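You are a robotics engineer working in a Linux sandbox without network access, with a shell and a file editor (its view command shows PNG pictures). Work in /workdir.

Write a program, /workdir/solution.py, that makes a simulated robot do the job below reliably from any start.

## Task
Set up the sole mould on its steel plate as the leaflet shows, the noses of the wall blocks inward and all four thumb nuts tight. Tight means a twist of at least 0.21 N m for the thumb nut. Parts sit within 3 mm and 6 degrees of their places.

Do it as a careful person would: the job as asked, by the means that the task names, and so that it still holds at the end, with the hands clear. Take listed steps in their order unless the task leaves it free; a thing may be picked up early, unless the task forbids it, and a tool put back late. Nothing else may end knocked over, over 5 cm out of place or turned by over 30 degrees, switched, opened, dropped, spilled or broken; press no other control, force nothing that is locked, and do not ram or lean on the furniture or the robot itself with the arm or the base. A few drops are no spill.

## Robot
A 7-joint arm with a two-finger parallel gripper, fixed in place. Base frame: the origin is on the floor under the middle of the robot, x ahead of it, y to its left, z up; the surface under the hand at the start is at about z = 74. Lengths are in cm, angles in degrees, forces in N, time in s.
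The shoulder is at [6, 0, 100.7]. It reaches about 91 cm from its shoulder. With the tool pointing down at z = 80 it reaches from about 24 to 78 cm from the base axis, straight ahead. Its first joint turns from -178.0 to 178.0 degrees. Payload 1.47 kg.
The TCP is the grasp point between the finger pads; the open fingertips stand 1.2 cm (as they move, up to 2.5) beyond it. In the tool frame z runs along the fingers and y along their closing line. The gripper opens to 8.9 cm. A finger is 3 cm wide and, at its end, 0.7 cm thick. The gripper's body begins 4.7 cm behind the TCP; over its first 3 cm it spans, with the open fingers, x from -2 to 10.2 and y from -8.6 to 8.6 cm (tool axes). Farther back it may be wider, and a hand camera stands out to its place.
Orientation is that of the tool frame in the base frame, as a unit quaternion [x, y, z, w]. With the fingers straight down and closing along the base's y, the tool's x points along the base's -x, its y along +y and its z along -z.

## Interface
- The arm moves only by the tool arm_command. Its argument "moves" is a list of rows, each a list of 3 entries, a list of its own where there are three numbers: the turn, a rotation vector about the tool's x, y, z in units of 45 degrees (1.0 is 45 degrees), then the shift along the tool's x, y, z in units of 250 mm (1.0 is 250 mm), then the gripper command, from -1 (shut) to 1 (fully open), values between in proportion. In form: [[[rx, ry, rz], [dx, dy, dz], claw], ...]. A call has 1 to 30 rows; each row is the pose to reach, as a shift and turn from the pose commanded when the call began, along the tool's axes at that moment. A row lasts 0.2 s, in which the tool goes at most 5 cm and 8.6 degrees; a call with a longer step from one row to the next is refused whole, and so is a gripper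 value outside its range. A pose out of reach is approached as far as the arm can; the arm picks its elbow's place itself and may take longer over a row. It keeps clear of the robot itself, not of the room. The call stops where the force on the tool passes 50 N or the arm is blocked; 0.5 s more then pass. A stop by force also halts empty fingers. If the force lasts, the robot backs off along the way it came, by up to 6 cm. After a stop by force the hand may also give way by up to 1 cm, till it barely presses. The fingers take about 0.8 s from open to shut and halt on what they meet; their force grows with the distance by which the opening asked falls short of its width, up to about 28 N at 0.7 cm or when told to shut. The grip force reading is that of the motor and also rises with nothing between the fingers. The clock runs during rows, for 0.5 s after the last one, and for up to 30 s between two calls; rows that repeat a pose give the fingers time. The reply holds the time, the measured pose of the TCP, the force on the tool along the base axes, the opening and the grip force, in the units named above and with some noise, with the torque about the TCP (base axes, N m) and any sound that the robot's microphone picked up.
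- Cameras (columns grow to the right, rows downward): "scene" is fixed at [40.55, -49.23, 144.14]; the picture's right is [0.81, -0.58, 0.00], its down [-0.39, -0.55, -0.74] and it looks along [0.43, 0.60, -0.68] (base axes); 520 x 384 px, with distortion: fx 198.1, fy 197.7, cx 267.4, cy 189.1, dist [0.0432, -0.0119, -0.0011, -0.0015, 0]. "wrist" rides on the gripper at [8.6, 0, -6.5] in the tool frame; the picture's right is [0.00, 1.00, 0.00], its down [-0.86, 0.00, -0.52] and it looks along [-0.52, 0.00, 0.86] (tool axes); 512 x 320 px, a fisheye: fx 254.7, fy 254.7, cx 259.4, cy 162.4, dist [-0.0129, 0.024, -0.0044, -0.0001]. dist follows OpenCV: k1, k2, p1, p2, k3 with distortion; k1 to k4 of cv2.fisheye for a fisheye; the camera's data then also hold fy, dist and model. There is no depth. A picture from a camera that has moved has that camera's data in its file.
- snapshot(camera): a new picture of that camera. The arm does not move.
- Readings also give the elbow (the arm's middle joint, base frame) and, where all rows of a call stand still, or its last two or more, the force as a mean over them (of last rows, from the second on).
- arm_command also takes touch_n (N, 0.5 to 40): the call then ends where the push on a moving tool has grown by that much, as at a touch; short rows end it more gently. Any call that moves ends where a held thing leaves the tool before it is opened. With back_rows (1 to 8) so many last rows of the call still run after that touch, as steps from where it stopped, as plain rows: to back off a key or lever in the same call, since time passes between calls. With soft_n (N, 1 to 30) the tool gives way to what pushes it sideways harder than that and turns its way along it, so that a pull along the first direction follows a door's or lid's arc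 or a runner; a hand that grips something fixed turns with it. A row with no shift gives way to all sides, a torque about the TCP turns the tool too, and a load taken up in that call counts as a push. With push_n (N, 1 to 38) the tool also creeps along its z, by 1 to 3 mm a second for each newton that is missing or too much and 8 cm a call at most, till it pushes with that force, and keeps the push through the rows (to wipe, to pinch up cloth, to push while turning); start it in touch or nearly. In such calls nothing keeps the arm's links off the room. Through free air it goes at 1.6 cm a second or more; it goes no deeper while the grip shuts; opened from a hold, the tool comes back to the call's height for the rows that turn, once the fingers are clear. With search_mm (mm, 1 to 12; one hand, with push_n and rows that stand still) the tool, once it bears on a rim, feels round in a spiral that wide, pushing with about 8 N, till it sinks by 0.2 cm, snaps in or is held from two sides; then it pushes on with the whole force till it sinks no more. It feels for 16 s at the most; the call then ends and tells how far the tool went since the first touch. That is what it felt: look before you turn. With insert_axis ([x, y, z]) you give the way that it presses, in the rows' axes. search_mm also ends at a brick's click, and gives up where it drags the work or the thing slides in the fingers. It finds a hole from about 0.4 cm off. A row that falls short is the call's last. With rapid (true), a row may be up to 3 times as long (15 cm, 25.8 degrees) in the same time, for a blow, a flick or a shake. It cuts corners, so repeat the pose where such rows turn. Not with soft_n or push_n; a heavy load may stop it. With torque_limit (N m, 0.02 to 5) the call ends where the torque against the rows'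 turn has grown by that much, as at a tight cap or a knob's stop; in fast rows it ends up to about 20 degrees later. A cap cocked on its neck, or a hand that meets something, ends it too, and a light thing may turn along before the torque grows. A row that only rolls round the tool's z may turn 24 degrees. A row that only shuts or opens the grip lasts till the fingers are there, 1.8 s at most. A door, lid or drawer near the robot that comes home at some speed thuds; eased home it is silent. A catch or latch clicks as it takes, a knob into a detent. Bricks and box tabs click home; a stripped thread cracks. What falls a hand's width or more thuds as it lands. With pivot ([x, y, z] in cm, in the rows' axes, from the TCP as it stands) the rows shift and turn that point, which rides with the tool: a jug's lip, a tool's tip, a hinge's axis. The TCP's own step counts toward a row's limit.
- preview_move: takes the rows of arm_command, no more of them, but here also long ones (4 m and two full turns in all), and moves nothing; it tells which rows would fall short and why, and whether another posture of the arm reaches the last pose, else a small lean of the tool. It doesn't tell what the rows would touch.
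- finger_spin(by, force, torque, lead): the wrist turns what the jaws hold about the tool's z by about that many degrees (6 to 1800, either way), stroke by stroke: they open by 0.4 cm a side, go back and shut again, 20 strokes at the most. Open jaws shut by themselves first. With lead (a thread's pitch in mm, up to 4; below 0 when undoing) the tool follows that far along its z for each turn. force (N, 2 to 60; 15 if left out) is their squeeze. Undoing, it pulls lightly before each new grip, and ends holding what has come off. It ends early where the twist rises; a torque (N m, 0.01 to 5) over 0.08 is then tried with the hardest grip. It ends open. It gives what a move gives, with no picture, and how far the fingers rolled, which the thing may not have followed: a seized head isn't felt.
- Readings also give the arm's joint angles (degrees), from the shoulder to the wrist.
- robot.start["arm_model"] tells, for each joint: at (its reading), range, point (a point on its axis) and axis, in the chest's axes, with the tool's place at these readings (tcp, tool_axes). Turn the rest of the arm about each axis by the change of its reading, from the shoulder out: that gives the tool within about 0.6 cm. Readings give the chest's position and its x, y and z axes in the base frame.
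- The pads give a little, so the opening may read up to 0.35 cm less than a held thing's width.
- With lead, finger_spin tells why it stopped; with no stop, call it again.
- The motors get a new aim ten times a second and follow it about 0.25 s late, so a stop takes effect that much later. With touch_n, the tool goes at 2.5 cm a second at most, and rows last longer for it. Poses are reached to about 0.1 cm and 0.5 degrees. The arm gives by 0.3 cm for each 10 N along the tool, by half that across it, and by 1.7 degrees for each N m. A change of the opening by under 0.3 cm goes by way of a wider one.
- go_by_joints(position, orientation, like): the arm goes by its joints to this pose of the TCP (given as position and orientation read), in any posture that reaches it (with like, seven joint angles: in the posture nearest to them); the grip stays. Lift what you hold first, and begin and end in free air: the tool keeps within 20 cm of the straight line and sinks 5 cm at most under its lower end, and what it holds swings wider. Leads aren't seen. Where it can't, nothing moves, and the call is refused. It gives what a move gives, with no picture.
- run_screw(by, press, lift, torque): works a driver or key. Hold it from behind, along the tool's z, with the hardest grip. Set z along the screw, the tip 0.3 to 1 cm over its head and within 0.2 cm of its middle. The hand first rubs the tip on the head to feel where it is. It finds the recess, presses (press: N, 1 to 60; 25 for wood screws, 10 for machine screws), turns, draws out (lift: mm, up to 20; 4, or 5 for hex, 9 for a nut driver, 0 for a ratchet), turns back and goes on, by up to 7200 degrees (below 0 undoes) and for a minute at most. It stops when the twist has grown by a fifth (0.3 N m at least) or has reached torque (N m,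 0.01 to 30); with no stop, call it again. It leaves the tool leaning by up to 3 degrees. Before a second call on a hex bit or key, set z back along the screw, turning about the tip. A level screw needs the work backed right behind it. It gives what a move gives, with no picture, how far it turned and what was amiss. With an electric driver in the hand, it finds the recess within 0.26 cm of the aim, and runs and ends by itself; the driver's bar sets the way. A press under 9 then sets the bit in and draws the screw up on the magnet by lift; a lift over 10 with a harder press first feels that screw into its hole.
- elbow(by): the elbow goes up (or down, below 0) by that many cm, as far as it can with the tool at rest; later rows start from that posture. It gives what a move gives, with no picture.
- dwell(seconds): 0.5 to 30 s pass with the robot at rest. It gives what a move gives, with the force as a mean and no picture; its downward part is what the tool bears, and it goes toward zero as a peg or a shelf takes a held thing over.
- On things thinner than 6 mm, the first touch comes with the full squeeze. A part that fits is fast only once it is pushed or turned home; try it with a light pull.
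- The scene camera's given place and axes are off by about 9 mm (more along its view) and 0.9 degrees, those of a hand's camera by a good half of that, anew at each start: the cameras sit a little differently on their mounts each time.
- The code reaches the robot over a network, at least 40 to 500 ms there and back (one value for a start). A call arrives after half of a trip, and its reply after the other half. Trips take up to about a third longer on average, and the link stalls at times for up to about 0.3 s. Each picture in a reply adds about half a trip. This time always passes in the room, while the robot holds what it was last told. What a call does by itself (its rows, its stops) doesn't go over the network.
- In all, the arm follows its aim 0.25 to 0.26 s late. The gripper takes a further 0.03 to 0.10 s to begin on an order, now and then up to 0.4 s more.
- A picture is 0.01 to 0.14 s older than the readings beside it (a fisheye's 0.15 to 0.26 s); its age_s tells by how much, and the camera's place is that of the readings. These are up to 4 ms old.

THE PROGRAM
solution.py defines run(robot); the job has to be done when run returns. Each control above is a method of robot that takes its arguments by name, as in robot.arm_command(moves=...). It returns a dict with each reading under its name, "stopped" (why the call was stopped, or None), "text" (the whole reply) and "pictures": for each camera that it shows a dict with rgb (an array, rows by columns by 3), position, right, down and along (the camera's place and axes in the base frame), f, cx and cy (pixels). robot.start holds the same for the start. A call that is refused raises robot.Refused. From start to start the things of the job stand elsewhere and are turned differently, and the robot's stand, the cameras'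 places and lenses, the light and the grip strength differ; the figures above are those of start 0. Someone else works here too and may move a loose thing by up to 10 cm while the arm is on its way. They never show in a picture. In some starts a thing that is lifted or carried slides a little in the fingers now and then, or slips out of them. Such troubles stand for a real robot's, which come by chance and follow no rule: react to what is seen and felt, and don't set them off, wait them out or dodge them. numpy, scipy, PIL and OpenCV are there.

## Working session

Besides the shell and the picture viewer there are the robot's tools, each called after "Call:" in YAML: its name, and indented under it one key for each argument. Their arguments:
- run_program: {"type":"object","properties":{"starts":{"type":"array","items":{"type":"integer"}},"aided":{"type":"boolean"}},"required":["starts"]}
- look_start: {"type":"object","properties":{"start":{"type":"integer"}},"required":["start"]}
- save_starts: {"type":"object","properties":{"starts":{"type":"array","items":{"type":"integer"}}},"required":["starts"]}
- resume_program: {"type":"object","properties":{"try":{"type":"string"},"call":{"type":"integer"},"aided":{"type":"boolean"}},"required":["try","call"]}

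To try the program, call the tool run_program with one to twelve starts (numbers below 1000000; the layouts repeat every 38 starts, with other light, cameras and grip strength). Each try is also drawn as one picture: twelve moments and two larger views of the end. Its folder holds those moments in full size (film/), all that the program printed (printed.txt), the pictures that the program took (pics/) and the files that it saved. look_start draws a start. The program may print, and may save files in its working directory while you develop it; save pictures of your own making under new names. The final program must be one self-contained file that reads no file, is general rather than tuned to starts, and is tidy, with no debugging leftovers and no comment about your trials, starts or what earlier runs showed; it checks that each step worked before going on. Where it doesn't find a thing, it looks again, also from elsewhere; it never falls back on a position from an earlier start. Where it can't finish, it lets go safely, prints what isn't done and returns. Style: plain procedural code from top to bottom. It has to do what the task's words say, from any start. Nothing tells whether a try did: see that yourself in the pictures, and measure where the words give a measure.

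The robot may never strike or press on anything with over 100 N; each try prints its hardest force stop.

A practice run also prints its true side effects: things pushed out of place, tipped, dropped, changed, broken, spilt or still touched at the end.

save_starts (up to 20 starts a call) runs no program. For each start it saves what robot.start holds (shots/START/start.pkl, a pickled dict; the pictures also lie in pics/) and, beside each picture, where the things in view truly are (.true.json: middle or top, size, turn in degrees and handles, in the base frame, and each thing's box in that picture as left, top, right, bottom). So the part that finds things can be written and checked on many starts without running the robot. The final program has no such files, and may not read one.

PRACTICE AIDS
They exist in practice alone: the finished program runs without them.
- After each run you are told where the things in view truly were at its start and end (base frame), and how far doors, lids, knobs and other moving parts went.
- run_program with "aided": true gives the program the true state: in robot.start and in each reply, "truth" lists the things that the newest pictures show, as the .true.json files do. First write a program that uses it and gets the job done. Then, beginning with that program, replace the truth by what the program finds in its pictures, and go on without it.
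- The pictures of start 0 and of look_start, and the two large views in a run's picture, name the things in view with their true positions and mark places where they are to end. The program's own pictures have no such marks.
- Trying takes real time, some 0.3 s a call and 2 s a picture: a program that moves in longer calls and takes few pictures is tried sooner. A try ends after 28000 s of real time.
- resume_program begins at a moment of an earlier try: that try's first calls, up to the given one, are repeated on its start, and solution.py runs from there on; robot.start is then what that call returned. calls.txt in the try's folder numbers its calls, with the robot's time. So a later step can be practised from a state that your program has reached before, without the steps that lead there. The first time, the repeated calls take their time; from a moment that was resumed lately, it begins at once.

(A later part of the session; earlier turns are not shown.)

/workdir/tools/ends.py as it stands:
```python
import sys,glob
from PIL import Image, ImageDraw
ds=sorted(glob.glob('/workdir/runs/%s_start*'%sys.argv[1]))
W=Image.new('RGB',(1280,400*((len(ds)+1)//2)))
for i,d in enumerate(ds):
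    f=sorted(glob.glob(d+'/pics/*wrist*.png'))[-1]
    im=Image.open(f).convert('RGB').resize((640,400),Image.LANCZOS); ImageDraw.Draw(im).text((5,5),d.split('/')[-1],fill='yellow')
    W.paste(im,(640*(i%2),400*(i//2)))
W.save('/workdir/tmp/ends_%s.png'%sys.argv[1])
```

Call:
run_program:
  starts: [30,31,32,1014,1021]

```text
start 30: the program ran to its end; ended at 1361 s after 449 calls; force stops 0; side effects: none; picture: runs/039_start30/film.png
truly, at the start (base frame, cm): mould plate middle [45.5, 31.2, 77.1], turned -44.0 degrees; sole bed middle [37.4, 15.5, 74.6], turned 140.0 degrees; arch pad middle [12.7, 38.9, 74.7], turned -73.0 degrees; heel pad middle [24.3, 60.7, 75.4], turned -152.0 degrees; toe pad middle [76.8, 10.5, 75.4], turned -64.0 degrees; red wall block middle [58.0, 39.8, 75.4], turned -121.0 degrees; blue wall block middle [82.6, -1.4, 75.4], turned -40.0 degrees; green wall block middle [66.9, -4.7, 75.4], turned 167.0 degrees; slotted cover middle [62.0, 16.1, 75.4], turned 46.0 degrees; red wall block middle [17.0, 53.2, 75.4], turned 79.0 degrees; blue wall block middle [-0.1, 49.5, 75.4], turned -57.0 degrees; green wall block middle [4.1, 56.2, 75.4], turned 154.0 degrees; slotted cover middle [25.5, 40.9, 75.4], turned 43.0 degrees; thumb nut middle [18.6, 43.3, 74.7], turned 13.0 degrees; thumb nut middle [6.6, 64.5, 74.7], turned 98.0 degrees; thumb nut middle [49.3, -0.7, 74.7], turned -11.0 degrees
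truly, at the end (base frame, cm): mould plate middle [45.5, 31.2, 77.1], turned -44.0 degrees; sole bed middle [45.5, 31.1, 76.0], turned -44.0 degrees; arch pad middle [44.2, 32.3, 76.6], turned 136.0 degrees; heel pad middle [37.0, 39.3, 76.8], turned -44.0 degrees; toe pad middle [54.0, 23.1, 76.8], turned -45.0 degrees; red wall block middle [37.9, 29.9, 76.8], turned 136.0 degrees; blue wall block middle [41.2, 26.8, 76.8], turned 136.0 degrees; green wall block middle [53.3, 32.6, 76.8], turned -43.0 degrees; slotted cover middle [50.4, 36.3, 78.6], turned -44.0 degrees; red wall block middle [46.4, 38.7, 76.8], turned -43.0 degrees; blue wall block middle [49.6, 35.6, 76.8], turned -44.0 degrees; green wall block middle [44.3, 23.3, 76.8], turned 135.0 degrees; slotted cover middle [40.7, 26.2, 78.6], turned -44.0 degrees; thumb nut middle [44.0, 42.3, 79.8], turned -15.0 degrees; thumb nut middle [47.0, 20.1, 79.8], turned 30.0 degrees; thumb nut middle [34.3, 32.2, 79.8], turned 6.0 degrees
The mould is set up and its four thumb nuts are tight.

start 31: the program ran to its end; ended at 1606 s after 605 calls; force stops 0; side effects: none; picture: runs/039_start31/film.png
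truly, at the start (base frame, cm): mould plate middle [49.8, 39.9, 77.1], turned -57.0 degrees; sole bed middle [37.0, 19.3, 74.6], turned 135.0 degrees; arch pad middle [16.8, 40.5, 74.7], turned 160.0 degrees; heel pad middle [26.2, 67.5, 75.4], turned -142.0 degrees; toe pad middle [59.7, 4.1, 75.4], turned 162.0 degrees; red wall block middle [85.5, 14.7, 75.4], turned -160.0 degrees; blue wall block middle [73.7, -4.1, 75.4], turned -136.0 degrees; green wall block middle [82.9, 32.5, 75.4], turned -150.0 degrees; slotted cover middle [63.2, 21.5, 75.4], turned 46.0 degrees; red wall block middle [17.9, 62.0, 75.4], turned -160.0 degrees; blue wall block middle [14.6, 76.7, 75.4], turned 123.0 degrees; green wall block middle [15.4, 50.7, 75.4], turned 97.0 degrees; slotted cover middle [34.3, 59.8, 75.4], turned 35.0 degrees; thumb nut middle [10.4, 45.0, 74.7], turned -149.0 degrees; thumb nut middle [5.4, 49.3, 74.7], turned 67.0 degrees; thumb nut middle [73.3, 17.1, 74.7], turned -25.0 degrees
truly, at the end (base frame, cm): mould plate middle [49.8, 39.9, 77.1], turned -57.0 degrees; sole bed middle [49.8, 39.9, 76.0], turned -56.0 degrees; arch pad middle [48.7, 41.4, 76.6], turned 124.0 degrees; heel pad middle [43.4, 49.7, 76.8], turned -56.0 degrees; toe pad middle [56.3, 30.0, 76.8], turned -57.0 degrees; red wall block middle [42.1, 40.3, 76.8], turned 123.0 degrees; blue wall block middle [54.8, 43.3, 76.8], turned -57.0 degrees; green wall block middle [46.8, 32.4, 76.8], turned 123.0 degrees; slotted cover middle [43.9, 36.2, 78.6], turned -57.0 degrees; red wall block middle [52.3, 47.1, 76.8], turned -57.0 degrees; blue wall block middle [44.6, 36.6, 76.8], turned 123.0 degrees; green wall block middle [57.7, 39.5, 76.8], turned -57.0 degrees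; slotted cover middle [55.5, 43.8, 78.6], turned 123.0 degrees; thumb nut middle [39.1, 43.4, 79.8], turned 130.0 degrees; thumb nut middle [48.7, 28.7, 79.8], turned -16.0 degrees; thumb nut middle [50.8, 51.1, 79.8], turned -3.0 degrees
The sole bed slipped out of the fingers; looking for it.
The slotted cover slipped out of the fingers; looking for it.
The mould is set up and its four thumb nuts are tight.

start 32: the program ran to its end; ended at 1500 s after 509 calls; force stops 0; side effects: none; picture: runs/039_start32/film.png
truly, at the start (base frame, cm): mould plate middle [51.0, 41.2, 77.1], turned -35.0 degrees; sole bed middle [33.9, 28.1, 74.6], turned -42.0 degrees; arch pad middle [23.1, 50.6, 74.7], turned 137.0 degrees; heel pad middle [28.6, 70.0, 75.4], turned 66.0 degrees; toe pad middle [81.4, 15.8, 75.4], turned 111.0 degrees; red wall block middle [50.8, 9.9, 75.4], turned -124.0 degrees; blue wall block middle [73.7, -1.4, 75.4], turned -36.0 degrees; green wall block middle [63.0, 12.2, 75.4], turned 123.0 degrees; slotted cover middle [71.6, 25.0, 75.4], turned 23.0 degrees; red wall block middle [19.6, 56.7, 75.4], turned 114.0 degrees; blue wall block middle [17.7, 67.6, 75.4], turned -143.0 degrees; green wall block middle [17.3, 40.6, 75.4], turned -36.0 degrees; slotted cover middle [34.2, 59.1, 75.4], turned 53.0 degrees; thumb nut middle [15.4, 49.4, 74.7], turned 62.0 degrees; thumb nut middle [-0.1, 64.5, 74.7], turned -16.0 degrees; thumb nut middle [48.3, 18.7, 74.7], turned -133.0 degrees
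truly, at the end (base frame, cm): mould plate middle [51.0, 41.2, 77.1], turned -35.0 degrees; sole bed middle [51.0, 41.2, 76.0], turned -35.0 degrees; arch pad middle [49.5, 42.1, 76.6], turned -35.0 degrees; heel pad middle [41.3, 48.0, 76.8], turned -35.0 degrees; toe pad middle [60.6, 34.5, 76.8], turned -35.0 degrees; red wall block middle [43.6, 38.9, 76.8], turned 145.0 degrees; blue wall block middle [47.4, 36.2, 76.8], turned 145.0 degrees; green wall block middle [58.4, 43.9, 76.8], turned -36.0 degrees; slotted cover middle [47.0, 35.6, 78.6], turned -35.0 degrees; red wall block middle [50.7, 48.9, 76.8], turned -36.0 degrees; blue wall block middle [54.4, 46.2, 76.8], turned -36.0 degrees; green wall block middle [51.0, 33.3, 76.8], turned 144.0 degrees; slotted cover middle [55.0, 47.1, 78.6], turned -35.0 degrees; thumb nut middle [47.8, 52.0, 79.8], turned -170.0 degrees; thumb nut middle [54.1, 30.5, 79.8], turned -86.0 degrees; thumb nut middle [62.2, 41.9, 79.8], turned -158.0 degrees
The toe pad slipped out of the fingers; looking for it.
The slotted cover slipped out of the fingers; looking for it.
The mould is set up and its four thumb nuts are tight.

start 1014: the program ran to its end; ended at 1952 s after 687 calls; force stops 0; side effects: none; picture: runs/039_start1014/film.png
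truly, at the start (base frame, cm): mould plate middle [47.9, 42.2, 77.1], turned -40.0 degrees; sole bed middle [35.5, 24.8, 74.6], turned 133.0 degrees; arch pad middle [2.1, 53.2, 74.7], turned -161.0 degrees; heel pad middle [23.3, 75.7, 75.4], turned -36.0 degrees; toe pad middle [69.2, -5.6, 75.4], turned -119.0 degrees; red wall block middle [77.9, 14.4, 75.4], turned 163.0 degrees; blue wall block middle [57.7, 3.5, 75.4], turned -48.0 degrees; green wall block middle [51.0, 15.9, 75.4], turned -92.0 degrees; slotted cover middle [68.9, 22.0, 75.4], turned 53.0 degrees; red wall block middle [12.8, 51.3, 75.4], turned -173.0 degrees; blue wall block middle [15.0, 62.4, 75.4], turned -50.0 degrees; green wall block middle [7.1, 66.0, 75.4], turned 141.0 degrees; slotted cover middle [28.3, 53.5, 75.4], turned 44.0 degrees; thumb nut middle [21.8, 38.6, 74.7], turned -170.0 degrees; thumb nut middle [24.6, 57.8, 74.7], turned 49.0 degrees; thumb nut middle [72.0, 7.0, 74.7], turned -12.0 degrees
truly, at the end (base frame, cm): mould plate middle [47.9, 42.2, 77.1], turned -40.0 degrees; sole bed middle [47.9, 42.1, 76.0], turned -41.0 degrees; arch pad middle [46.6, 43.3, 76.6], turned 139.0 degrees; heel pad middle [38.9, 49.8, 76.8], turned -40.0 degrees; toe pad middle [56.8, 34.5, 76.8], turned -41.0 degrees; red wall block middle [40.5, 40.5, 76.8], turned 140.0 degrees; blue wall block middle [44.0, 37.5, 76.8], turned 139.0 degrees; green wall block middle [55.6, 44.1, 76.8], turned -39.0 degrees; slotted cover middle [43.4, 36.9, 78.6], turned -40.0 degrees; red wall block middle [48.3, 49.8, 76.8], turned -41.0 degrees; blue wall block middle [51.8, 46.8, 76.8], turned -41.0 degrees; green wall block middle [47.2, 34.2, 76.8], turned 139.0 degrees; slotted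 cover middle [52.5, 47.5, 78.6], turned -40.0 degrees; thumb nut middle [36.7, 42.5, 79.8], turned 163.0 degrees; thumb nut middle [45.7, 53.2, 79.8], turned 15.0 degrees; thumb nut middle [59.1, 41.8, 79.8], turned 2.0 degrees
The heel pad slipped out of the fingers; looking for it.
The toe pad slipped out of the fingers; looking for it.
The toe pad slipped out of the fingers; looking for it.
The toe pad slipped out of the fingers; looking for it.
The toe pad slipped out of the fingers; looking for it.
The blue wall block slipped out of the fingers; looking for it.
The mould is set up and its four thumb nuts are tight.

start 1021: the program ran to its end; ended at 1506 s after 474 calls; force stops 0; side effects: none; picture: runs/039_start1021/film.png
truly, at the start (base frame, cm): mould plate middle [54.7, 28.5, 77.1], turned -46.0 degrees; sole bed middle [38.2, 17.3, 74.6], turned 135.0 degrees; arch pad middle [18.3, 40.4, 74.7], turned 30.0 degrees; heel pad middle [25.2, 60.8, 75.4], turned -160.0 degrees; toe pad middle [91.9, 11.7, 75.4], turned -141.0 degrees; red wall block middle [62.5, -3.7, 75.4], turned -73.0 degrees; blue wall block middle [74.7, 4.8, 75.4], turned 169.0 degrees; green wall block middle [80.8, -4.0, 75.4], turned -5.0 degrees; slotted cover middle [73.7, 14.6, 75.4], turned 44.0 degrees; red wall block middle [48.6, 54.0, 75.4], turned 45.0 degrees; blue wall block middle [11.9, 46.3, 75.4], turned -141.0 degrees; green wall block middle [12.3, 63.0, 75.4], turned 70.0 degrees; slotted cover middle [33.7, 48.8, 75.4], turned 36.0 degrees; thumb nut middle [21.3, 35.6, 74.7], turned 164.0 degrees; thumb nut middle [8.9, 52.3, 74.7], turned 1.0 degrees; thumb nut middle [56.5, 1.8, 74.7], turned -106.0 degrees
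truly, at the end (base frame, cm): mould plate middle [54.7, 28.5, 77.1], turned -46.0 degrees; sole bed middle [54.7, 28.5, 76.0], turned -47.0 degrees; arch pad middle [53.5, 29.7, 76.6], turned -48.0 degrees; heel pad middle [46.6, 37.1, 76.8], turned -46.0 degrees; toe pad middle [62.8, 20.0, 76.8], turned -47.0 degrees; red wall block middle [56.1, 36.1, 76.8], turned -47.0 degrees; blue wall block middle [59.1, 32.7, 76.8], turned -47.0 degrees; green wall block middle [53.2, 20.7, 76.8], turned 134.0 degrees; slotted cover middle [59.9, 33.3, 78.6], turned -46.0 degrees; red wall block middle [47.0, 27.6, 76.8], turned 133.0 degrees; blue wall block middle [50.3, 24.3, 76.8], turned 132.0 degrees; green wall block middle [62.6, 29.6, 76.8], turned -46.0 degrees; slotted cover middle [49.7, 23.6, 78.6], turned -47.0 degrees; thumb nut middle [53.7, 39.7, 79.8], turned 96.0 degrees; thumb nut middle [55.7, 17.3, 79.8], turned -65.0 degrees; thumb nut middle [65.9, 27.0, 79.8], turned -132.0 degrees
The green wall block slipped out of the fingers; looking for it.
The mould is set up and its four thumb nuts are tight.
```

```bash
cd /workdir && cat tools/check.py | head -30; python3 tools/check.py <<'EOF'
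30: mould plate middle [45.5, 31.2, 77.1], turned -44.0 degrees; sole bed middle [45.5, 31.1, 76.0], turned -44.0 degrees; arch pad middle [44.2, 32.3, 76.6], turned 136.0 degrees; heel pad middle [37.0, 39.3, 76.8], turned -44.0 degrees; toe pad middle [54.0, 23.1, 76.8], turned -45.0 degrees; red wall block middle [37.9, 29.9, 76.8], turned 136.0 degrees; blue wall block middle [41.2, 26.8, 76.8], turned 136.0 degrees; green wall block middle [53.3, 32.6, 76.8], turned -43.0 degrees; slotted cover middle [50.4, 36.3, 78.6], turned -44.0 degrees; red wall block middle [46.4, 38.7, 76.8], turned -43.0 degrees; blue wall block middle [49.6, 35.6, 76.8], turned -44.0 degrees; green wall block middle [44.3, 23.3, 76.8], turned 135.0 degrees; slotted cover middle [40.7, 26.2, 78.6], turned -44.0 degrees; thumb nut middle [44.0, 42.3, 79.8], turned -15.0 degrees; thumb nut middle [47.0, 20.1, 79.8], turned 30.0 degrees; thumb nut middle [34.3, 32.2, 79.8], turned 6.0 degrees
31: mould plate middle [49.8, 39.9, 77.1], turned -57.0 degrees; sole bed middle [49.8, 39.9, 76.0], turned -56.0 degrees; arch pad middle [48.7, 41.4, 76.6], turned 124.0 degrees; heel pad middle [43.4, 49.7, 76.8], turned -56.0 degrees; toe pad middle [56.3, 30.0, 76.8], turned -57.0 degrees; red wall block middle [42.1, 40.3, 76.8], turned 123.0 degrees; blue wall block middle [54.8, 43.3, 76.8], turned -57.0 degrees; green wall block middle [46.8, 32.4, 76.8], turned 123.0 degrees; slotted cover middle [43.9, 36.2, 78.6], turned -57.0 degrees; red wall block middle [52.3, 47.1, 76.8], turned -57.0 degrees; blue wall block middle [44.6, 36.6, 76.8], turned 123.0 degrees; green wall block middle [57.7, 39.5, 76.8], turned -57.0 degrees; slotted cover middle [55.5, 43.8, 78.6], turned 123.0 degrees; thumb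 nut middle [39.1, 43.4, 79.8], turned 130.0 degrees; thumb nut middle [48.7, 28.7, 79.8], turned -16.0 degrees; thumb nut middle [50.8, 51.1, 79.8], turned -3.0 degrees
32: mould plate middle [51.0, 41.2, 77.1], turned -35.0 degrees; sole bed middle [51.0, 41.2, 76.0], turned -35.0 degrees; arch pad middle [49.5, 42.1, 76.6], turned -35.0 degrees; heel pad middle [41.3, 48.0, 76.8], turned -35.0 degrees; toe pad middle [60.6, 34.5, 76.8], turned -35.0 degrees; red wall block middle [43.6, 38.9, 76.8], turned 145.0 degrees; blue wall block middle [47.4, 36.2, 76.8], turned 145.0 degrees; green wall block middle [58.4, 43.9, 76.8], turned -36.0 degrees; slotted cover middle [47.0, 35.6, 78.6], turned -35.0 degrees; red wall block middle [50.7, 48.9, 76.8], turned -36.0 degrees; blue wall block middle [54.4, 46.2, 76.8], turned -36.0 degrees; green wall block middle [51.0, 33.3, 76.8], turned 144.0 degrees; slotted cover middle [55.0, 47.1, 78.6], turned -35.0 degrees; thumb nut middle [47.8, 52.0, 79.8], turned -170.0 degrees; thumb nut middle [54.1, 30.5, 79.8], turned -86.0 degrees; thumb nut middle [62.2, 41.9, 79.8], turned -158.0 degrees
1014: mould plate middle [47.9, 42.2, 77.1], turned -40.0 degrees; sole bed middle [47.9, 42.1, 76.0], turned -41.0 degrees; arch pad middle [46.6, 43.3, 76.6], turned 139.0 degrees; heel pad middle [38.9, 49.8, 76.8], turned -40.0 degrees; toe pad middle [56.8, 34.5, 76.8], turned -41.0 degrees; red wall block middle [40.5, 40.5, 76.8], turned 140.0 degrees; blue wall block middle [44.0, 37.5, 76.8], turned 139.0 degrees; green wall block middle [55.6, 44.1, 76.8], turned -39.0 degrees; slotted cover middle [43.4, 36.9, 78.6], turned -40.0 degrees; red wall block middle [48.3, 49.8, 76.8], turned -41.0 degrees; blue wall block middle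 [51.8, 46.8, 76.8], turned -41.0 degrees; green wall block middle [47.2, 34.2, 76.8], turned 139.0 degrees; slotted cover middle [52.5, 47.5, 78.6], turned -40.0 degrees; thumb nut middle [36.7, 42.5, 79.8], turned 163.0 degrees; thumb nut middle [45.7, 53.2, 79.8], turned 15.0 degrees; thumb nut middle [59.1, 41.8, 79.8], turned 2.0 degrees
1021: mould plate middle [54.7, 28.5, 77.1], turned -46.0 degrees; sole bed middle [54.7, 28.5, 76.0], turned -47.0 degrees; arch pad middle [53.5, 29.7, 76.6], turned -48.0 degrees; heel pad middle [46.6, 37.1, 76.8], turned -46.0 degrees; toe pad middle [62.8, 20.0, 76.8], turned -47.0 degrees; red wall block middle [56.1, 36.1, 76.8], turned -47.0 degrees; blue wall block middle [59.1, 32.7, 76.8], turned -47.0 degrees; green wall block middle [53.2, 20.7, 76.8], turned 134.0 degrees; slotted cover middle [59.9, 33.3, 78.6], turned -46.0 degrees; red wall block middle [47.0, 27.6, 76.8], turned 133.0 degrees; blue wall block middle [50.3, 24.3, 76.8], turned 132.0 degrees; green wall block middle [62.6, 29.6, 76.8], turned -46.0 degrees; slotted cover middle [49.7, 23.6, 78.6], turned -47.0 degrees; thumb nut middle [53.7, 39.7, 79.8], turned 96.0 degrees; thumb nut middle [55.7, 17.3, 79.8], turned -65.0 degrees; thumb nut middle [65.9, 27.0, 79.8], turned -132.0 degrees
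EOF
python3 tools/ends.py 039; ls runs/039_start1014; head -5 runs/039_start1014/calls.txt
```

```text
"""check.py < text : end positions of a run reply relative to the plate"""
import sys,re,numpy as np
g={}; exec(open('/workdir/src/1_geometry.py').read()+open('/workdir/src/2_things.py').read(),g)
for line in sys.stdin:
    items=re.findall(r'([a-z ]+) middle \[(.*?)\], turned (-?[\d.]+)',line)
    if not items: continue
    items=[(n.strip(),np.array(eval(p)),float(y)) for n,p,y in items]
    P=g['pose'](*items[0][1][:2],75.4,items[0][2]); worst=[0,0,0]
    for n,p,y in items[1:]:
        k=g['KINDS'][n]; loc=g['apply'](np.linalg.inv(P),p)-[0,0,k['shape']['height']/2]
        d=min((loc-pl[:3,3] for pl in k['places']),key=np.linalg.norm)
        t=0 if n=='thumb nut' else abs((y-items[0][2]+90)%180-90)
        worst=np.maximum(worst,[np.linalg.norm(d[:2]),abs(d[2]),t])
    print(line[:3],len(items)-1,'worst xy, z, turn',np.round(worst,2))
30: 15 worst xy, z, turn [0.15 0.05 1.  ]
31: 15 worst xy, z, turn [0.19 0.05 1.  ]
32: 15 worst xy, z, turn [0.17 0.05 1.  ]
101 15 worst xy, z, turn [0.18 0.05 1.  ]
102 15 worst xy, z, turn [0.21 0.05 2.  ]
calls.txt
film
film.png
pics
printed.txt
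solution.py
1 5.2 s arm_command
2 6.5 s arm_command
3 8.1 s go_by_joints
4 8.5 s snapshot
5 13.5 s arm_command
```

View /workdir/tmp/ends_039.png

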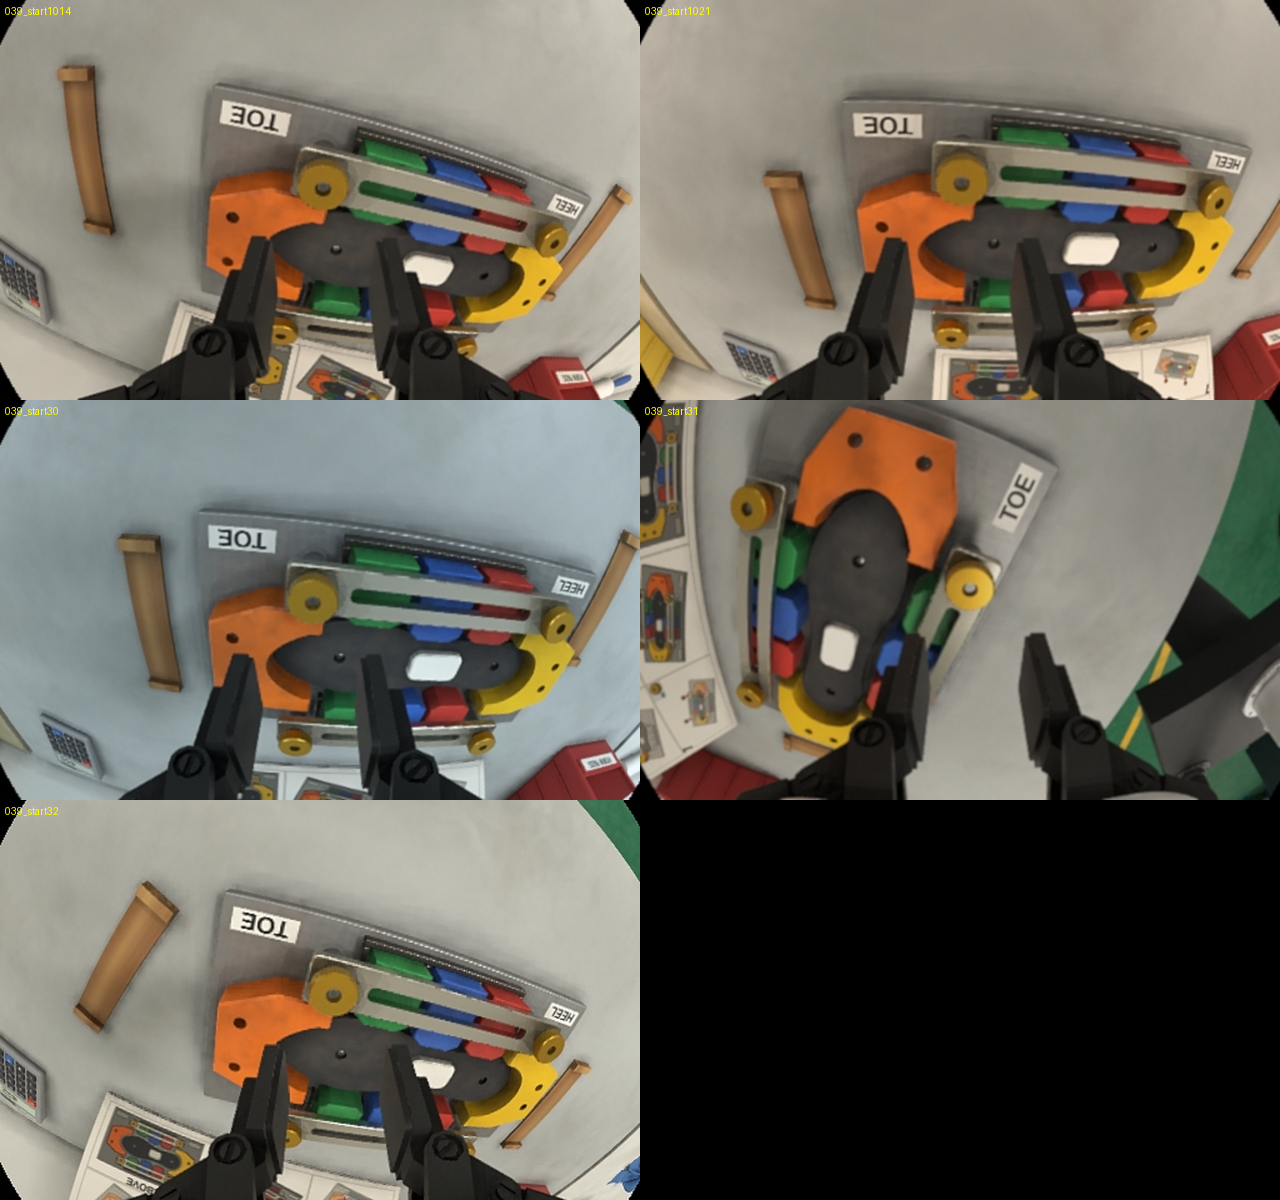

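```bash
cd /workdir && cat > tmp/t4.py <<'EOF'
import glob,cv2,numpy as np
fs=sorted(glob.glob('/workdir/runs/039_start1014/pics/*_wrist.png'))
print(len(fs),[f.split('/')[-1][:3] for f in fs][18:80])
ims=[]
for f in fs[38:86]:
    im=cv2.resize(cv2.imread(f),None,fx=.6,fy=.6,interpolation=cv2.INTER_AREA); cv2.putText(im,f.split('/')[-1][:3],(5,18),0,.6,(0,0,255),2); ims.append(im)
cv2.imwrite('/workdir/tmp/a.png',np.vstack([np.hstack(ims[i:i+6]) for i in range(0,48,6)]))
EOF
python3 tmp/t4.py
```

```text
161 ['056', '060', '062', '066', '072', '080', '087', '089', '096', '101', '110', '117', '119', '124', '133', '138', '142', '148', '153', '155', '158', '163', '167', '173', '178', '180', '185', '191', '201', '203', '208', '213', '220', '226', '228', '231', '238', '242', '246', '252', '256', '258', '265', '271', '273', '277', '280', '284', '290', '294', '296', '300', '305', '313', '315', '320', '327', '331', '335', '341', '345', '347']
```

View /workdir/tmp/a.png

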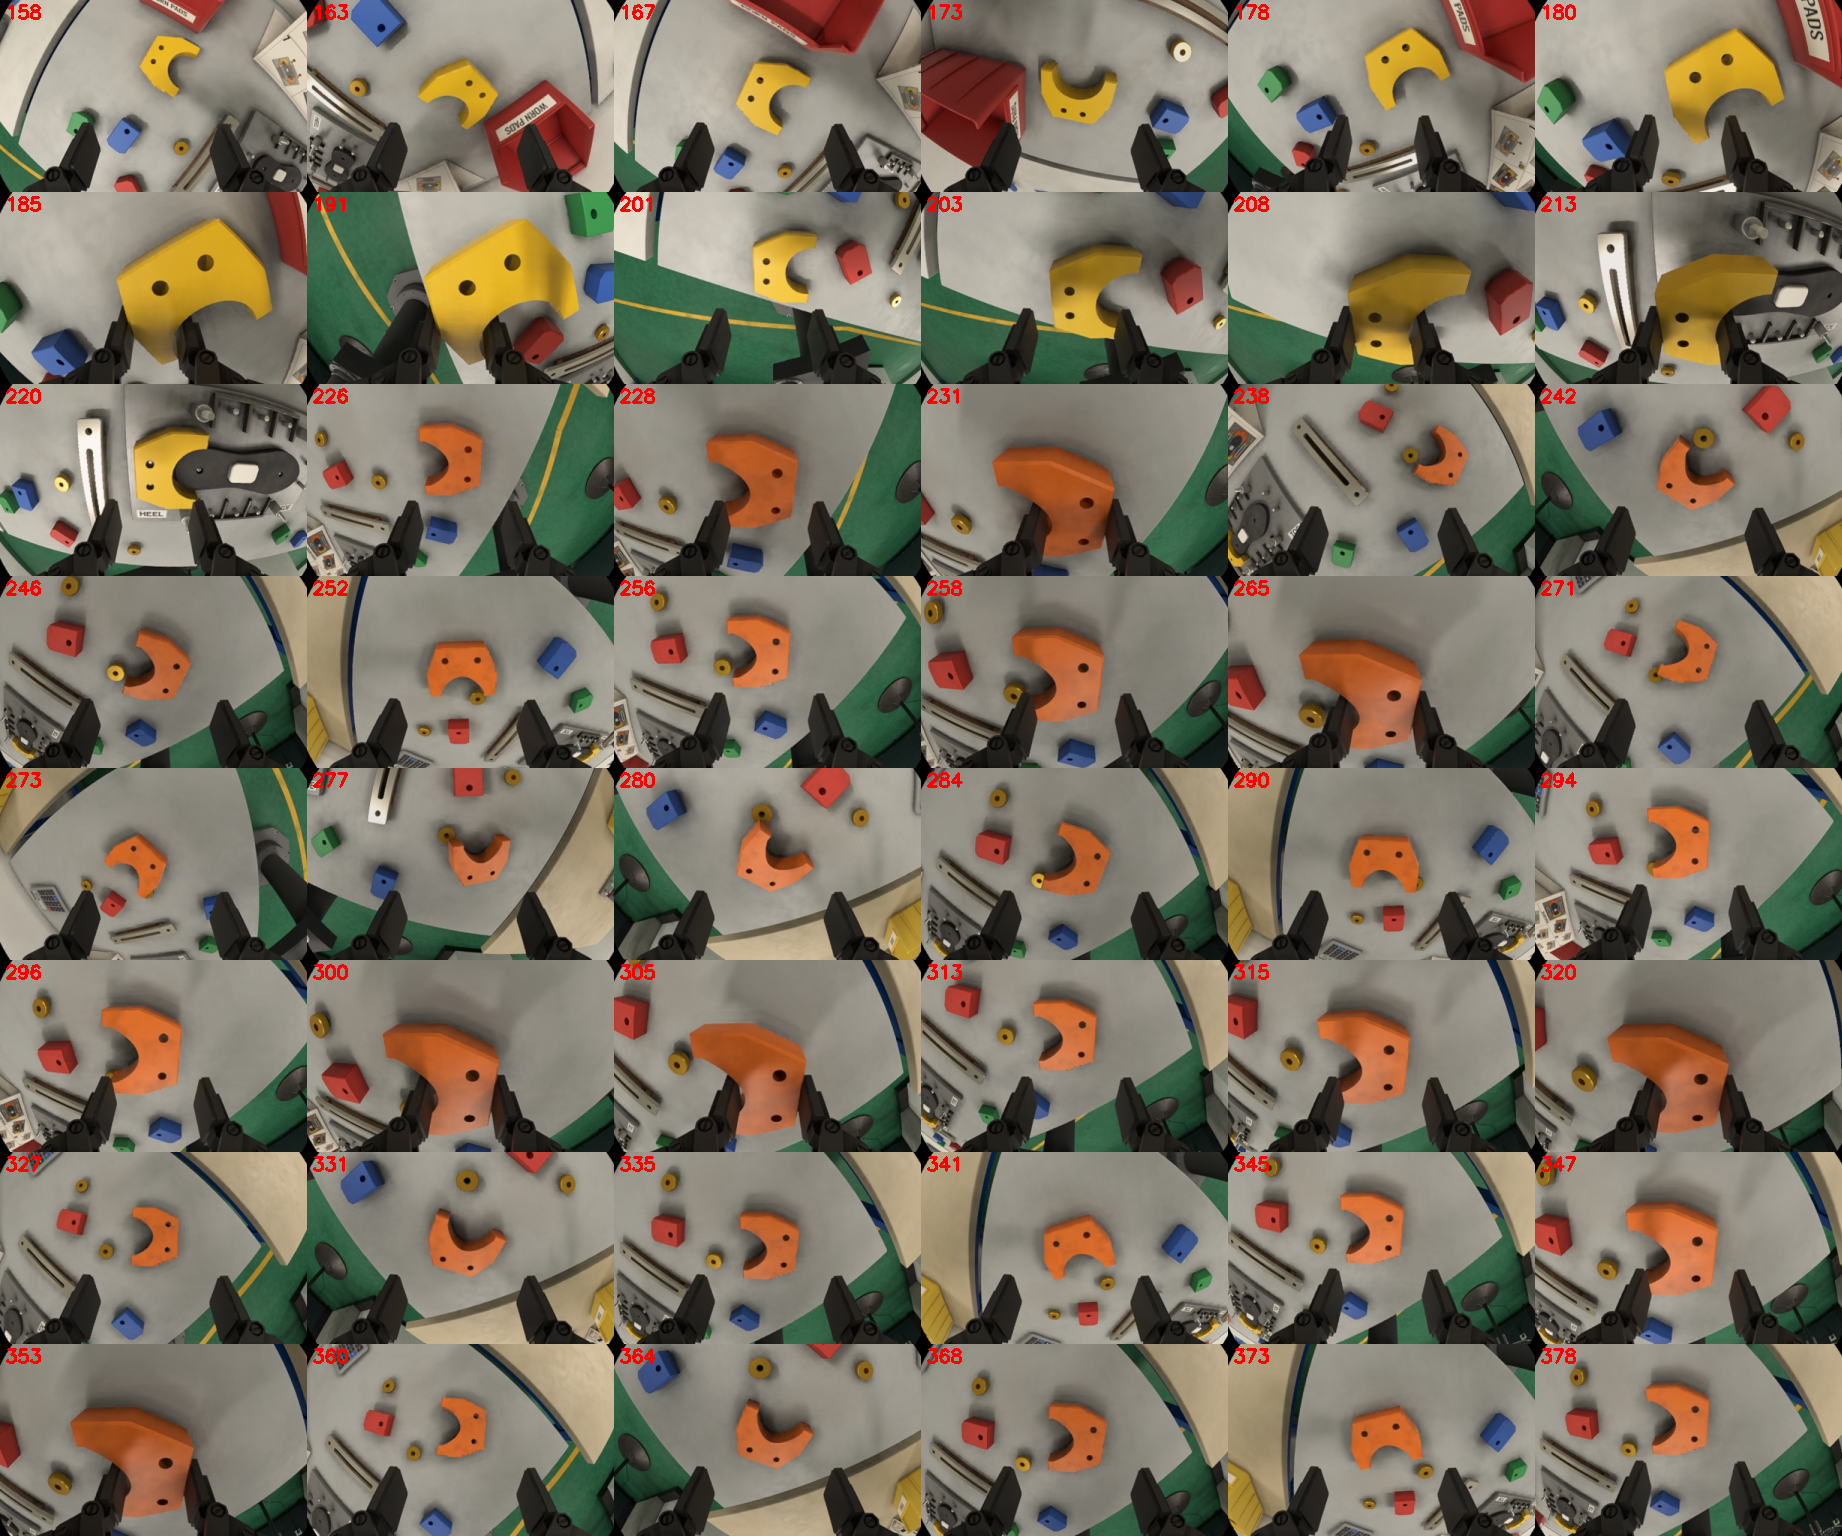

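```bash
cd /workdir && sed -i 's/fs\[38:86\]/fs[23:41]/; s/range(0,48,6)/range(0,18,6)/' tmp/t4.py && python3 tmp/t4.py >/dev/null; sed -n '85,160p' runs/039_start1014/calls.txt | tr '\n' ';' | cut -c1-2200
```

```text
85 187.6 s arm_command;86 189.2 s arm_command;87 190.9 s arm_command;88 191.3 s snapshot;89 193.6 s arm_command;90 198.9 s arm_command;91 200.2 s arm_command;92 201.8 s arm_command;93 203.3 s arm_command;94 203.8 s snapshot;95 205.7 s arm_command;96 206.1 s snapshot;97 209.1 s arm_command;98 210.5 s arm_command;99 212.3 s arm_command;100 212.8 s snapshot;101 218.4 s arm_command;102 220.0 s arm_command;103 221.1 s arm_command;104 222.6 s arm_command;105 224.4 s arm_command;106 226.0 s arm_command;107 228.6 s arm_command;108 229.0 s snapshot;109 234.2 s arm_command;110 235.8 s go_by_joints;111 237.3 s arm_command;112 237.8 s snapshot;113 239.6 s arm_command;114 244.0 s arm_command;115 245.5 s arm_command;116 245.9 s snapshot;117 247.7 s arm_command;118 252.0 s arm_command;119 253.7 s go_by_joints;120 255.2 s arm_command;121 255.7 s snapshot;122 264.2 s arm_command;123 267.9 s arm_command;124 269.5 s arm_command;125 269.9 s snapshot;126 271.9 s arm_command;127 272.3 s snapshot;128 274.5 s arm_command;129 277.2 s arm_command;130 277.7 s snapshot;131 282.6 s arm_command;132 284.4 s go_by_joints;133 285.9 s arm_command;134 286.3 s snapshot;135 288.3 s arm_command;136 292.7 s arm_command;137 294.0 s arm_command;138 294.4 s snapshot;139 296.3 s arm_command;140 300.7 s arm_command;141 302.4 s go_by_joints;142 303.9 s arm_command;143 304.5 s snapshot;144 312.6 s arm_command;145 317.9 s arm_command;146 319.4 s arm_command;147 319.8 s snapshot;148 321.9 s arm_command;149 322.4 s snapshot;150 323.9 s arm_command;151 326.6 s arm_command;152 328.0 s arm_command;153 329.7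 s arm_command;154 330.1 s snapshot;155 335.6 s arm_command;156 337.0 s arm_command;157 339.9 s arm_command;158 341.3 s arm_command;159 341.7 s snapshot;160 343.3 s arm_command;
```

View /workdir/tmp/a.png

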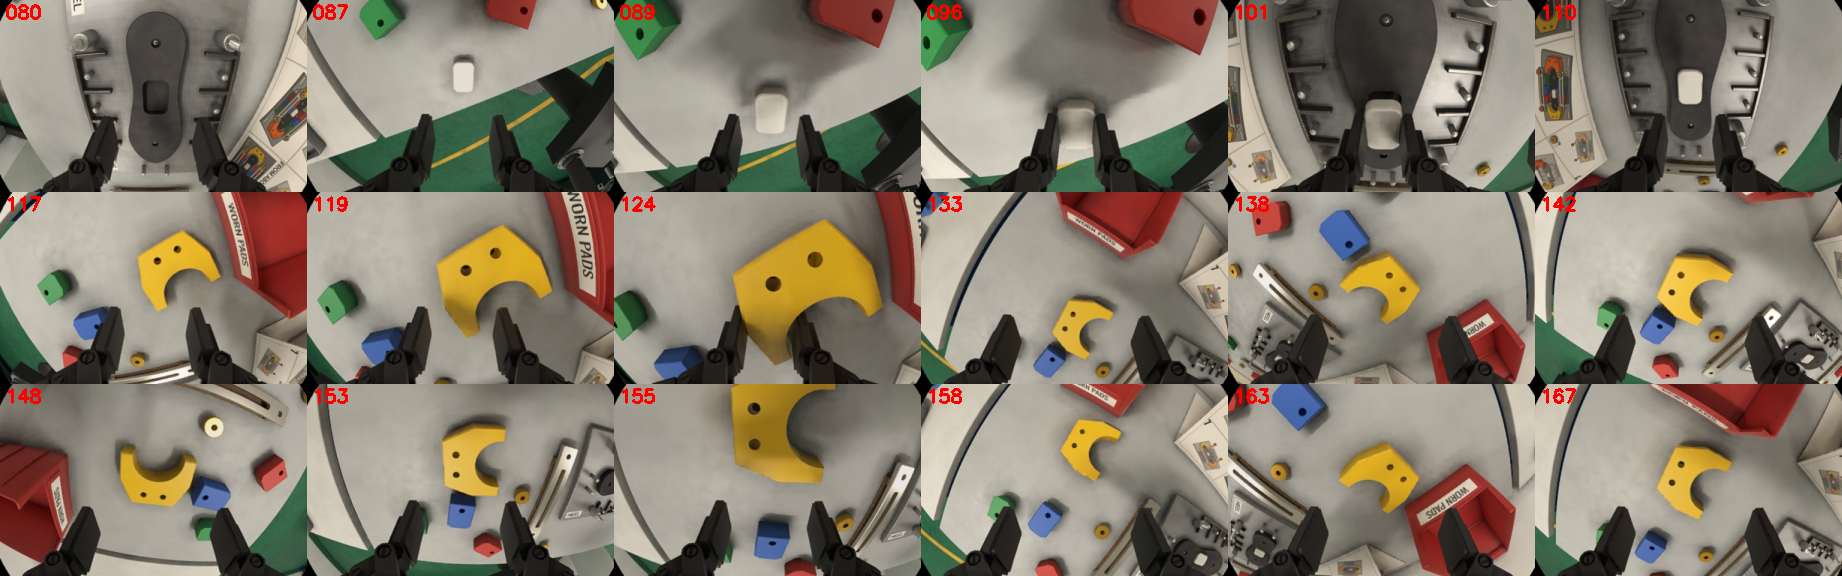

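Call:
run_program:
  starts: [1000,1028,1004,1024,1016]

```text
start 1000: the program ran to its end; ended at 1331 s after 452 calls; force stops 0; side effects: none; picture: runs/040_start1000/film.png
truly, at the start (base frame, cm): mould plate middle [52.2, 26.9, 77.1], turned -45.0 degrees; sole bed middle [38.3, 14.6, 74.6], turned 127.0 degrees; arch pad middle [24.6, 24.2, 74.7], turned -50.0 degrees; heel pad middle [15.2, 55.0, 75.4], turned 78.0 degrees; toe pad middle [88.1, 18.0, 75.4], turned -12.0 degrees; red wall block middle [89.0, -13.2, 75.4], turned 90.0 degrees; blue wall block middle [74.2, -2.2, 75.4], turned 153.0 degrees; green wall block middle [68.2, -19.5, 75.4], turned -15.0 degrees; slotted cover middle [70.2, 9.8, 75.4], turned 37.0 degrees; red wall block middle [14.6, 33.3, 75.4], turned -8.0 degrees; blue wall block middle [21.3, 37.4, 75.4], turned 35.0 degrees; green wall block middle [31.5, 57.7, 75.4], turned -100.0 degrees; slotted cover middle [35.5, 41.8, 75.4], turned 47.0 degrees; thumb nut middle [26.1, 47.1, 74.7], turned 142.0 degrees; thumb nut middle [13.0, 43.4, 74.7], turned 160.0 degrees; thumb nut middle [53.4, 4.6, 74.7], turned -178.0 degrees
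truly, at the end (base frame, cm): mould plate middle [52.2, 26.9, 77.1], turned -45.0 degrees; sole bed middle [52.3, 26.9, 76.0], turned -45.0 degrees; arch pad middle [51.0, 28.1, 76.6], turned 135.0 degrees; heel pad middle [43.9, 35.2, 76.8], turned -45.0 degrees; toe pad middle [60.6, 18.6, 76.8], turned -45.0 degrees; red wall block middle [44.6, 25.9, 76.8], turned 134.0 degrees; blue wall block middle [47.9, 22.5, 76.8], turned 135.0 degrees; green wall block middle [60.1, 28.2, 76.8], turned -45.0 degrees; slotted cover middle [47.3, 21.9, 78.6], turned -45.0 degrees; red wall block middle [53.4, 34.5, 76.8], turned -45.0 degrees; blue wall block middle [56.6, 31.2, 76.8], turned -45.0 degrees; green wall block middle [51.0, 19.1, 76.8], turned 135.0 degrees; slotted cover middle [57.2, 31.8, 78.6], turned -45.0 degrees; thumb nut middle [51.0, 38.1, 79.8], turned 67.0 degrees; thumb nut middle [41.1, 28.2, 79.8], turned 87.0 degrees; thumb nut middle [63.4, 25.7, 79.8], turned 160.0 degrees
The mould is set up and its four thumb nuts are tight.

start 1028: the program ran to its end; ended at 1443 s after 489 calls; force stops 0; side effects: none; picture: runs/040_start1028/film.png
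truly, at the start (base frame, cm): mould plate middle [47.9, 35.4, 77.1], turned 136.0 degrees; sole bed middle [39.6, 19.1, 74.6], turned 133.0 degrees; arch pad middle [51.6, 50.4, 74.7], turned -43.0 degrees; heel pad middle [11.5, 63.8, 75.4], turned 106.0 degrees; toe pad middle [83.3, 29.0, 75.4], turned 177.0 degrees; red wall block middle [87.9, 11.0, 75.4], turned -45.0 degrees; blue wall block middle [55.0, -0.4, 75.4], turned 30.0 degrees; green wall block middle [63.0, 6.5, 75.4], turned 54.0 degrees; slotted cover middle [62.3, 17.3, 75.4], turned 51.0 degrees; red wall block middle [27.2, 31.6, 75.4], turned -178.0 degrees; blue wall block middle [31.7, 63.1, 75.4], turned -100.0 degrees; green wall block middle [17.3, 48.3, 75.4], turned 113.0 degrees; slotted cover middle [29.7, 49.8, 75.4], turned 49.0 degrees; thumb nut middle [0.2, 52.3, 74.7], turned 172.0 degrees; thumb nut middle [25.4, 54.5, 74.7], turned -136.0 degrees; thumb nut middle [75.9, 11.7, 74.7], turned 76.0 degrees
truly, at the end (base frame, cm): mould plate middle [47.9, 35.4, 77.1], turned 136.0 degrees; sole bed middle [47.9, 35.3, 76.0], turned 136.0 degrees; arch pad middle [49.2, 34.0, 76.6], turned -44.0 degrees; heel pad middle [56.3, 27.2, 76.8], turned 136.0 degrees; toe pad middle [39.4, 43.5, 76.8], turned 137.0 degrees; red wall block middle [55.5, 36.5, 76.8], turned -45.0 degrees; blue wall block middle [43.6, 31.0, 76.8], turned 136.0 degrees; green wall block middle [49.1, 43.2, 76.8], turned -44.0 degrees; slotted cover middle [43.1, 30.3, 78.6], turned -44.0 degrees; red wall block middle [47.0, 27.8, 76.8], turned 136.0 degrees; blue wall block middle [52.1, 39.7, 76.8], turned -44.0 degrees; green wall block middle [40.0, 33.9, 76.8], turned 136.0 degrees; slotted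 cover middle [52.8, 40.4, 78.6], turned -44.0 degrees; thumb nut middle [46.4, 46.5, 79.8], turned 101.0 degrees; thumb nut middle [36.7, 36.4, 79.8], turned -168.0 degrees; thumb nut middle [59.1, 34.3, 79.8], turned 83.0 degrees
The mould is set up and its four thumb nuts are tight.

start 1004: the program ran to its end; ended at 1508 s after 488 calls; force stops 0; side effects: none; picture: runs/040_start1004/film.png
truly, at the start (base frame, cm): mould plate middle [54.7, -17.7, 77.1], turned 95.0 degrees; sole bed middle [31.5, -28.6, 74.6], turned 95.0 degrees; arch pad middle [29.7, 17.6, 74.7], turned 26.0 degrees; heel pad middle [48.3, 19.8, 75.4], turned -19.0 degrees; toe pad middle [62.7, -60.2, 75.4], turned 173.0 degrees; red wall block middle [45.6, -69.7, 75.4], turned -153.0 degrees; blue wall block middle [44.9, -50.5, 75.4], turned -68.0 degrees; green wall block middle [31.4, -44.2, 75.4], turned 0.0 degrees; slotted cover middle [48.1, -39.3, 75.4], turned 0.0 degrees; red wall block middle [61.7, 17.6, 75.4], turned -123.0 degrees; blue wall block middle [73.2, 10.6, 75.4], turned 177.0 degrees; green wall block middle [37.4, 23.3, 75.4], turned -81.0 degrees; slotted cover middle [40.9, 6.9, 75.4], turned -14.0 degrees; thumb nut middle [38.5, 14.9, 74.7], turned 26.0 degrees; thumb nut middle [29.3, 31.6, 74.7], turned -40.0 degrees; thumb nut middle [55.8, -46.7, 74.7], turned 138.0 degrees
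truly, at the end (base frame, cm): mould plate middle [54.7, -17.7, 77.1], turned 95.0 degrees; sole bed middle [54.7, -17.6, 76.0], turned 95.0 degrees; arch pad middle [54.9, -19.4, 76.6], turned -85.0 degrees; heel pad middle [55.7, -29.3, 76.8], turned 95.0 degrees; toe pad middle [53.6, -5.9, 76.8], turned 96.0 degrees; red wall block middle [61.2, -21.7, 76.8], turned -84.0 degrees; blue wall block middle [48.6, -18.2, 76.8], turned 95.0 degrees; green wall block middle [60.8, -12.5, 76.8], turned -85.0 degrees; slotted cover middle [61.7, -17.0, 78.6], turned -85.0 degrees; red wall block middle [49.0, -22.7, 76.8], turned 95.0 degrees; blue wall block middle [60.7, -17.1, 76.8], turned -86.0 degrees; green wall block middle [47.8, -13.7, 76.8], turned 97.0 degrees; slotted cover middle [47.8, -18.3, 78.6], turned -85.0 degrees; thumb nut middle [46.9, -9.5, 79.8], turned -44.0 degrees; thumb nut middle [62.5, -25.8, 79.8], turned -166.0 degrees; thumb nut middle [48.5, -27.1, 79.8], turned -85.0 degrees
The mould is set up and its four thumb nuts are tight.

start 1024: the program ran to its end; ended at 1342 s after 484 calls; force stops 0; side effects: none; picture: runs/040_start1024/film.png
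truly, at the start (base frame, cm): mould plate middle [49.8, 38.7, 77.1], turned -45.0 degrees; sole bed middle [42.0, 18.0, 74.6], turned 121.0 degrees; arch pad middle [7.1, 46.7, 74.7], turned 26.0 degrees; heel pad middle [25.2, 67.0, 75.4], turned 8.0 degrees; toe pad middle [89.6, 11.7, 75.4], turned -167.0 degrees; red wall block middle [79.6, 28.9, 75.4], turned -72.0 degrees; blue wall block middle [80.4, -2.0, 75.4], turned 10.0 degrees; green wall block middle [63.7, 3.1, 75.4], turned 60.0 degrees; slotted cover middle [66.2, 16.5, 75.4], turned 53.0 degrees; red wall block middle [14.4, 48.5, 75.4], turned -129.0 degrees; blue wall block middle [22.7, 44.3, 75.4], turned -76.0 degrees; green wall block middle [7.1, 58.7, 75.4], turned 27.0 degrees; slotted cover middle [32.8, 56.1, 75.4], turned 44.0 degrees; thumb nut middle [24.7, 28.6, 74.7], turned -106.0 degrees; thumb nut middle [16.3, 57.1, 74.7], turned -168.0 degrees; thumb nut middle [55.8, 5.9, 74.7], turned -79.0 degrees
truly, at the end (base frame, cm): mould plate middle [49.8, 38.7, 77.1], turned -45.0 degrees; sole bed middle [49.8, 38.7, 76.0], turned -45.0 degrees; arch pad middle [48.5, 40.0, 76.6], turned -46.0 degrees; heel pad middle [41.4, 47.1, 76.8], turned -44.0 degrees; toe pad middle [58.1, 30.5, 76.8], turned -46.0 degrees; red wall block middle [42.1, 37.7, 76.8], turned 134.0 degrees; blue wall block middle [45.4, 34.4, 76.8], turned 134.0 degrees; green wall block middle [57.6, 40.0, 76.8], turned -46.0 degrees; slotted cover middle [44.9, 33.8, 78.6], turned -45.0 degrees; red wall block middle [50.8, 46.3, 76.8], turned -44.0 degrees; blue wall block middle [54.0, 43.1, 76.8], turned -45.0 degrees; green wall block middle [48.4, 30.9, 76.8], turned 135.0 degrees; slotted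 cover middle [54.8, 43.7, 78.6], turned -45.0 degrees; thumb nut middle [48.5, 49.9, 79.8], turned -124.0 degrees; thumb nut middle [38.6, 40.0, 79.8], turned 121.0 degrees; thumb nut middle [60.9, 37.4, 79.8], turned -46.0 degrees
The mould is set up and its four thumb nuts are tight.

start 1016: the program ran to its end; ended at 1528 s after 475 calls; force stops 0; side effects: none; picture: runs/040_start1016/film.png
truly, at the start (base frame, cm): mould plate middle [50.4, -6.0, 77.1], turned -92.0 degrees; sole bed middle [30.9, 3.1, 74.6], turned 86.0 degrees; arch pad middle [32.6, 21.9, 74.7], turned -137.0 degrees; heel pad middle [57.1, 36.6, 75.4], turned -134.0 degrees; toe pad middle [63.9, -49.3, 75.4], turned 112.0 degrees; red wall block middle [38.8, -43.6, 75.4], turned -87.0 degrees; blue wall block middle [50.8, -40.0, 75.4], turned -178.0 degrees; green wall block middle [48.5, -48.5, 75.4], turned 179.0 degrees; slotted cover middle [57.1, -29.7, 75.4], turned 2.0 degrees; red wall block middle [46.9, 30.3, 75.4], turned 2.0 degrees; blue wall block middle [37.5, 33.3, 75.4], turned -174.0 degrees; green wall block middle [29.3, 31.2, 75.4], turned -99.0 degrees; slotted cover middle [50.2, 18.8, 75.4], turned -10.0 degrees; thumb nut middle [37.3, 45.0, 74.7], turned 51.0 degrees; thumb nut middle [25.5, 21.9, 74.7], turned 57.0 degrees; thumb nut middle [37.8, -36.6, 74.7], turned -28.0 degrees
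truly, at the end (base frame, cm): mould plate middle [50.4, -6.0, 77.1], turned -92.0 degrees; sole bed middle [50.4, -6.0, 76.0], turned -92.0 degrees; arch pad middle [50.5, -4.2, 76.6], turned 88.0 degrees; heel pad middle [50.8, 5.7, 76.8], turned -91.0 degrees; toe pad middle [50.0, -17.7, 76.8], turned -93.0 degrees; red wall block middle [44.4, -1.1, 76.8], turned 87.0 degrees; blue wall block middle [56.5, -6.2, 76.8], turned -92.0 degrees; green wall block middle [56.7, -10.8, 76.8], turned -91.0 degrees; slotted cover middle [57.5, -6.2, 78.6], turned -92.0 degrees; red wall block middle [56.8, -1.6, 76.8], turned -93.0 degrees; blue wall block middle [44.3, -5.8, 76.8], turned 86.0 degrees; green wall block middle [43.8, -10.4, 76.8], turned 88.0 degrees; slotted cover middle [43.5, -5.8, 78.6], turned -92.0 degrees; thumb nut middle [43.1, -14.5, 79.8], turned -82.0 degrees; thumb nut middle [43.8, 3.1, 79.8], turned -6.0 degrees; thumb nut middle [57.1, -15.0, 79.8], turned -23.0 degrees
The mould is set up and its four thumb nuts are tight.
```

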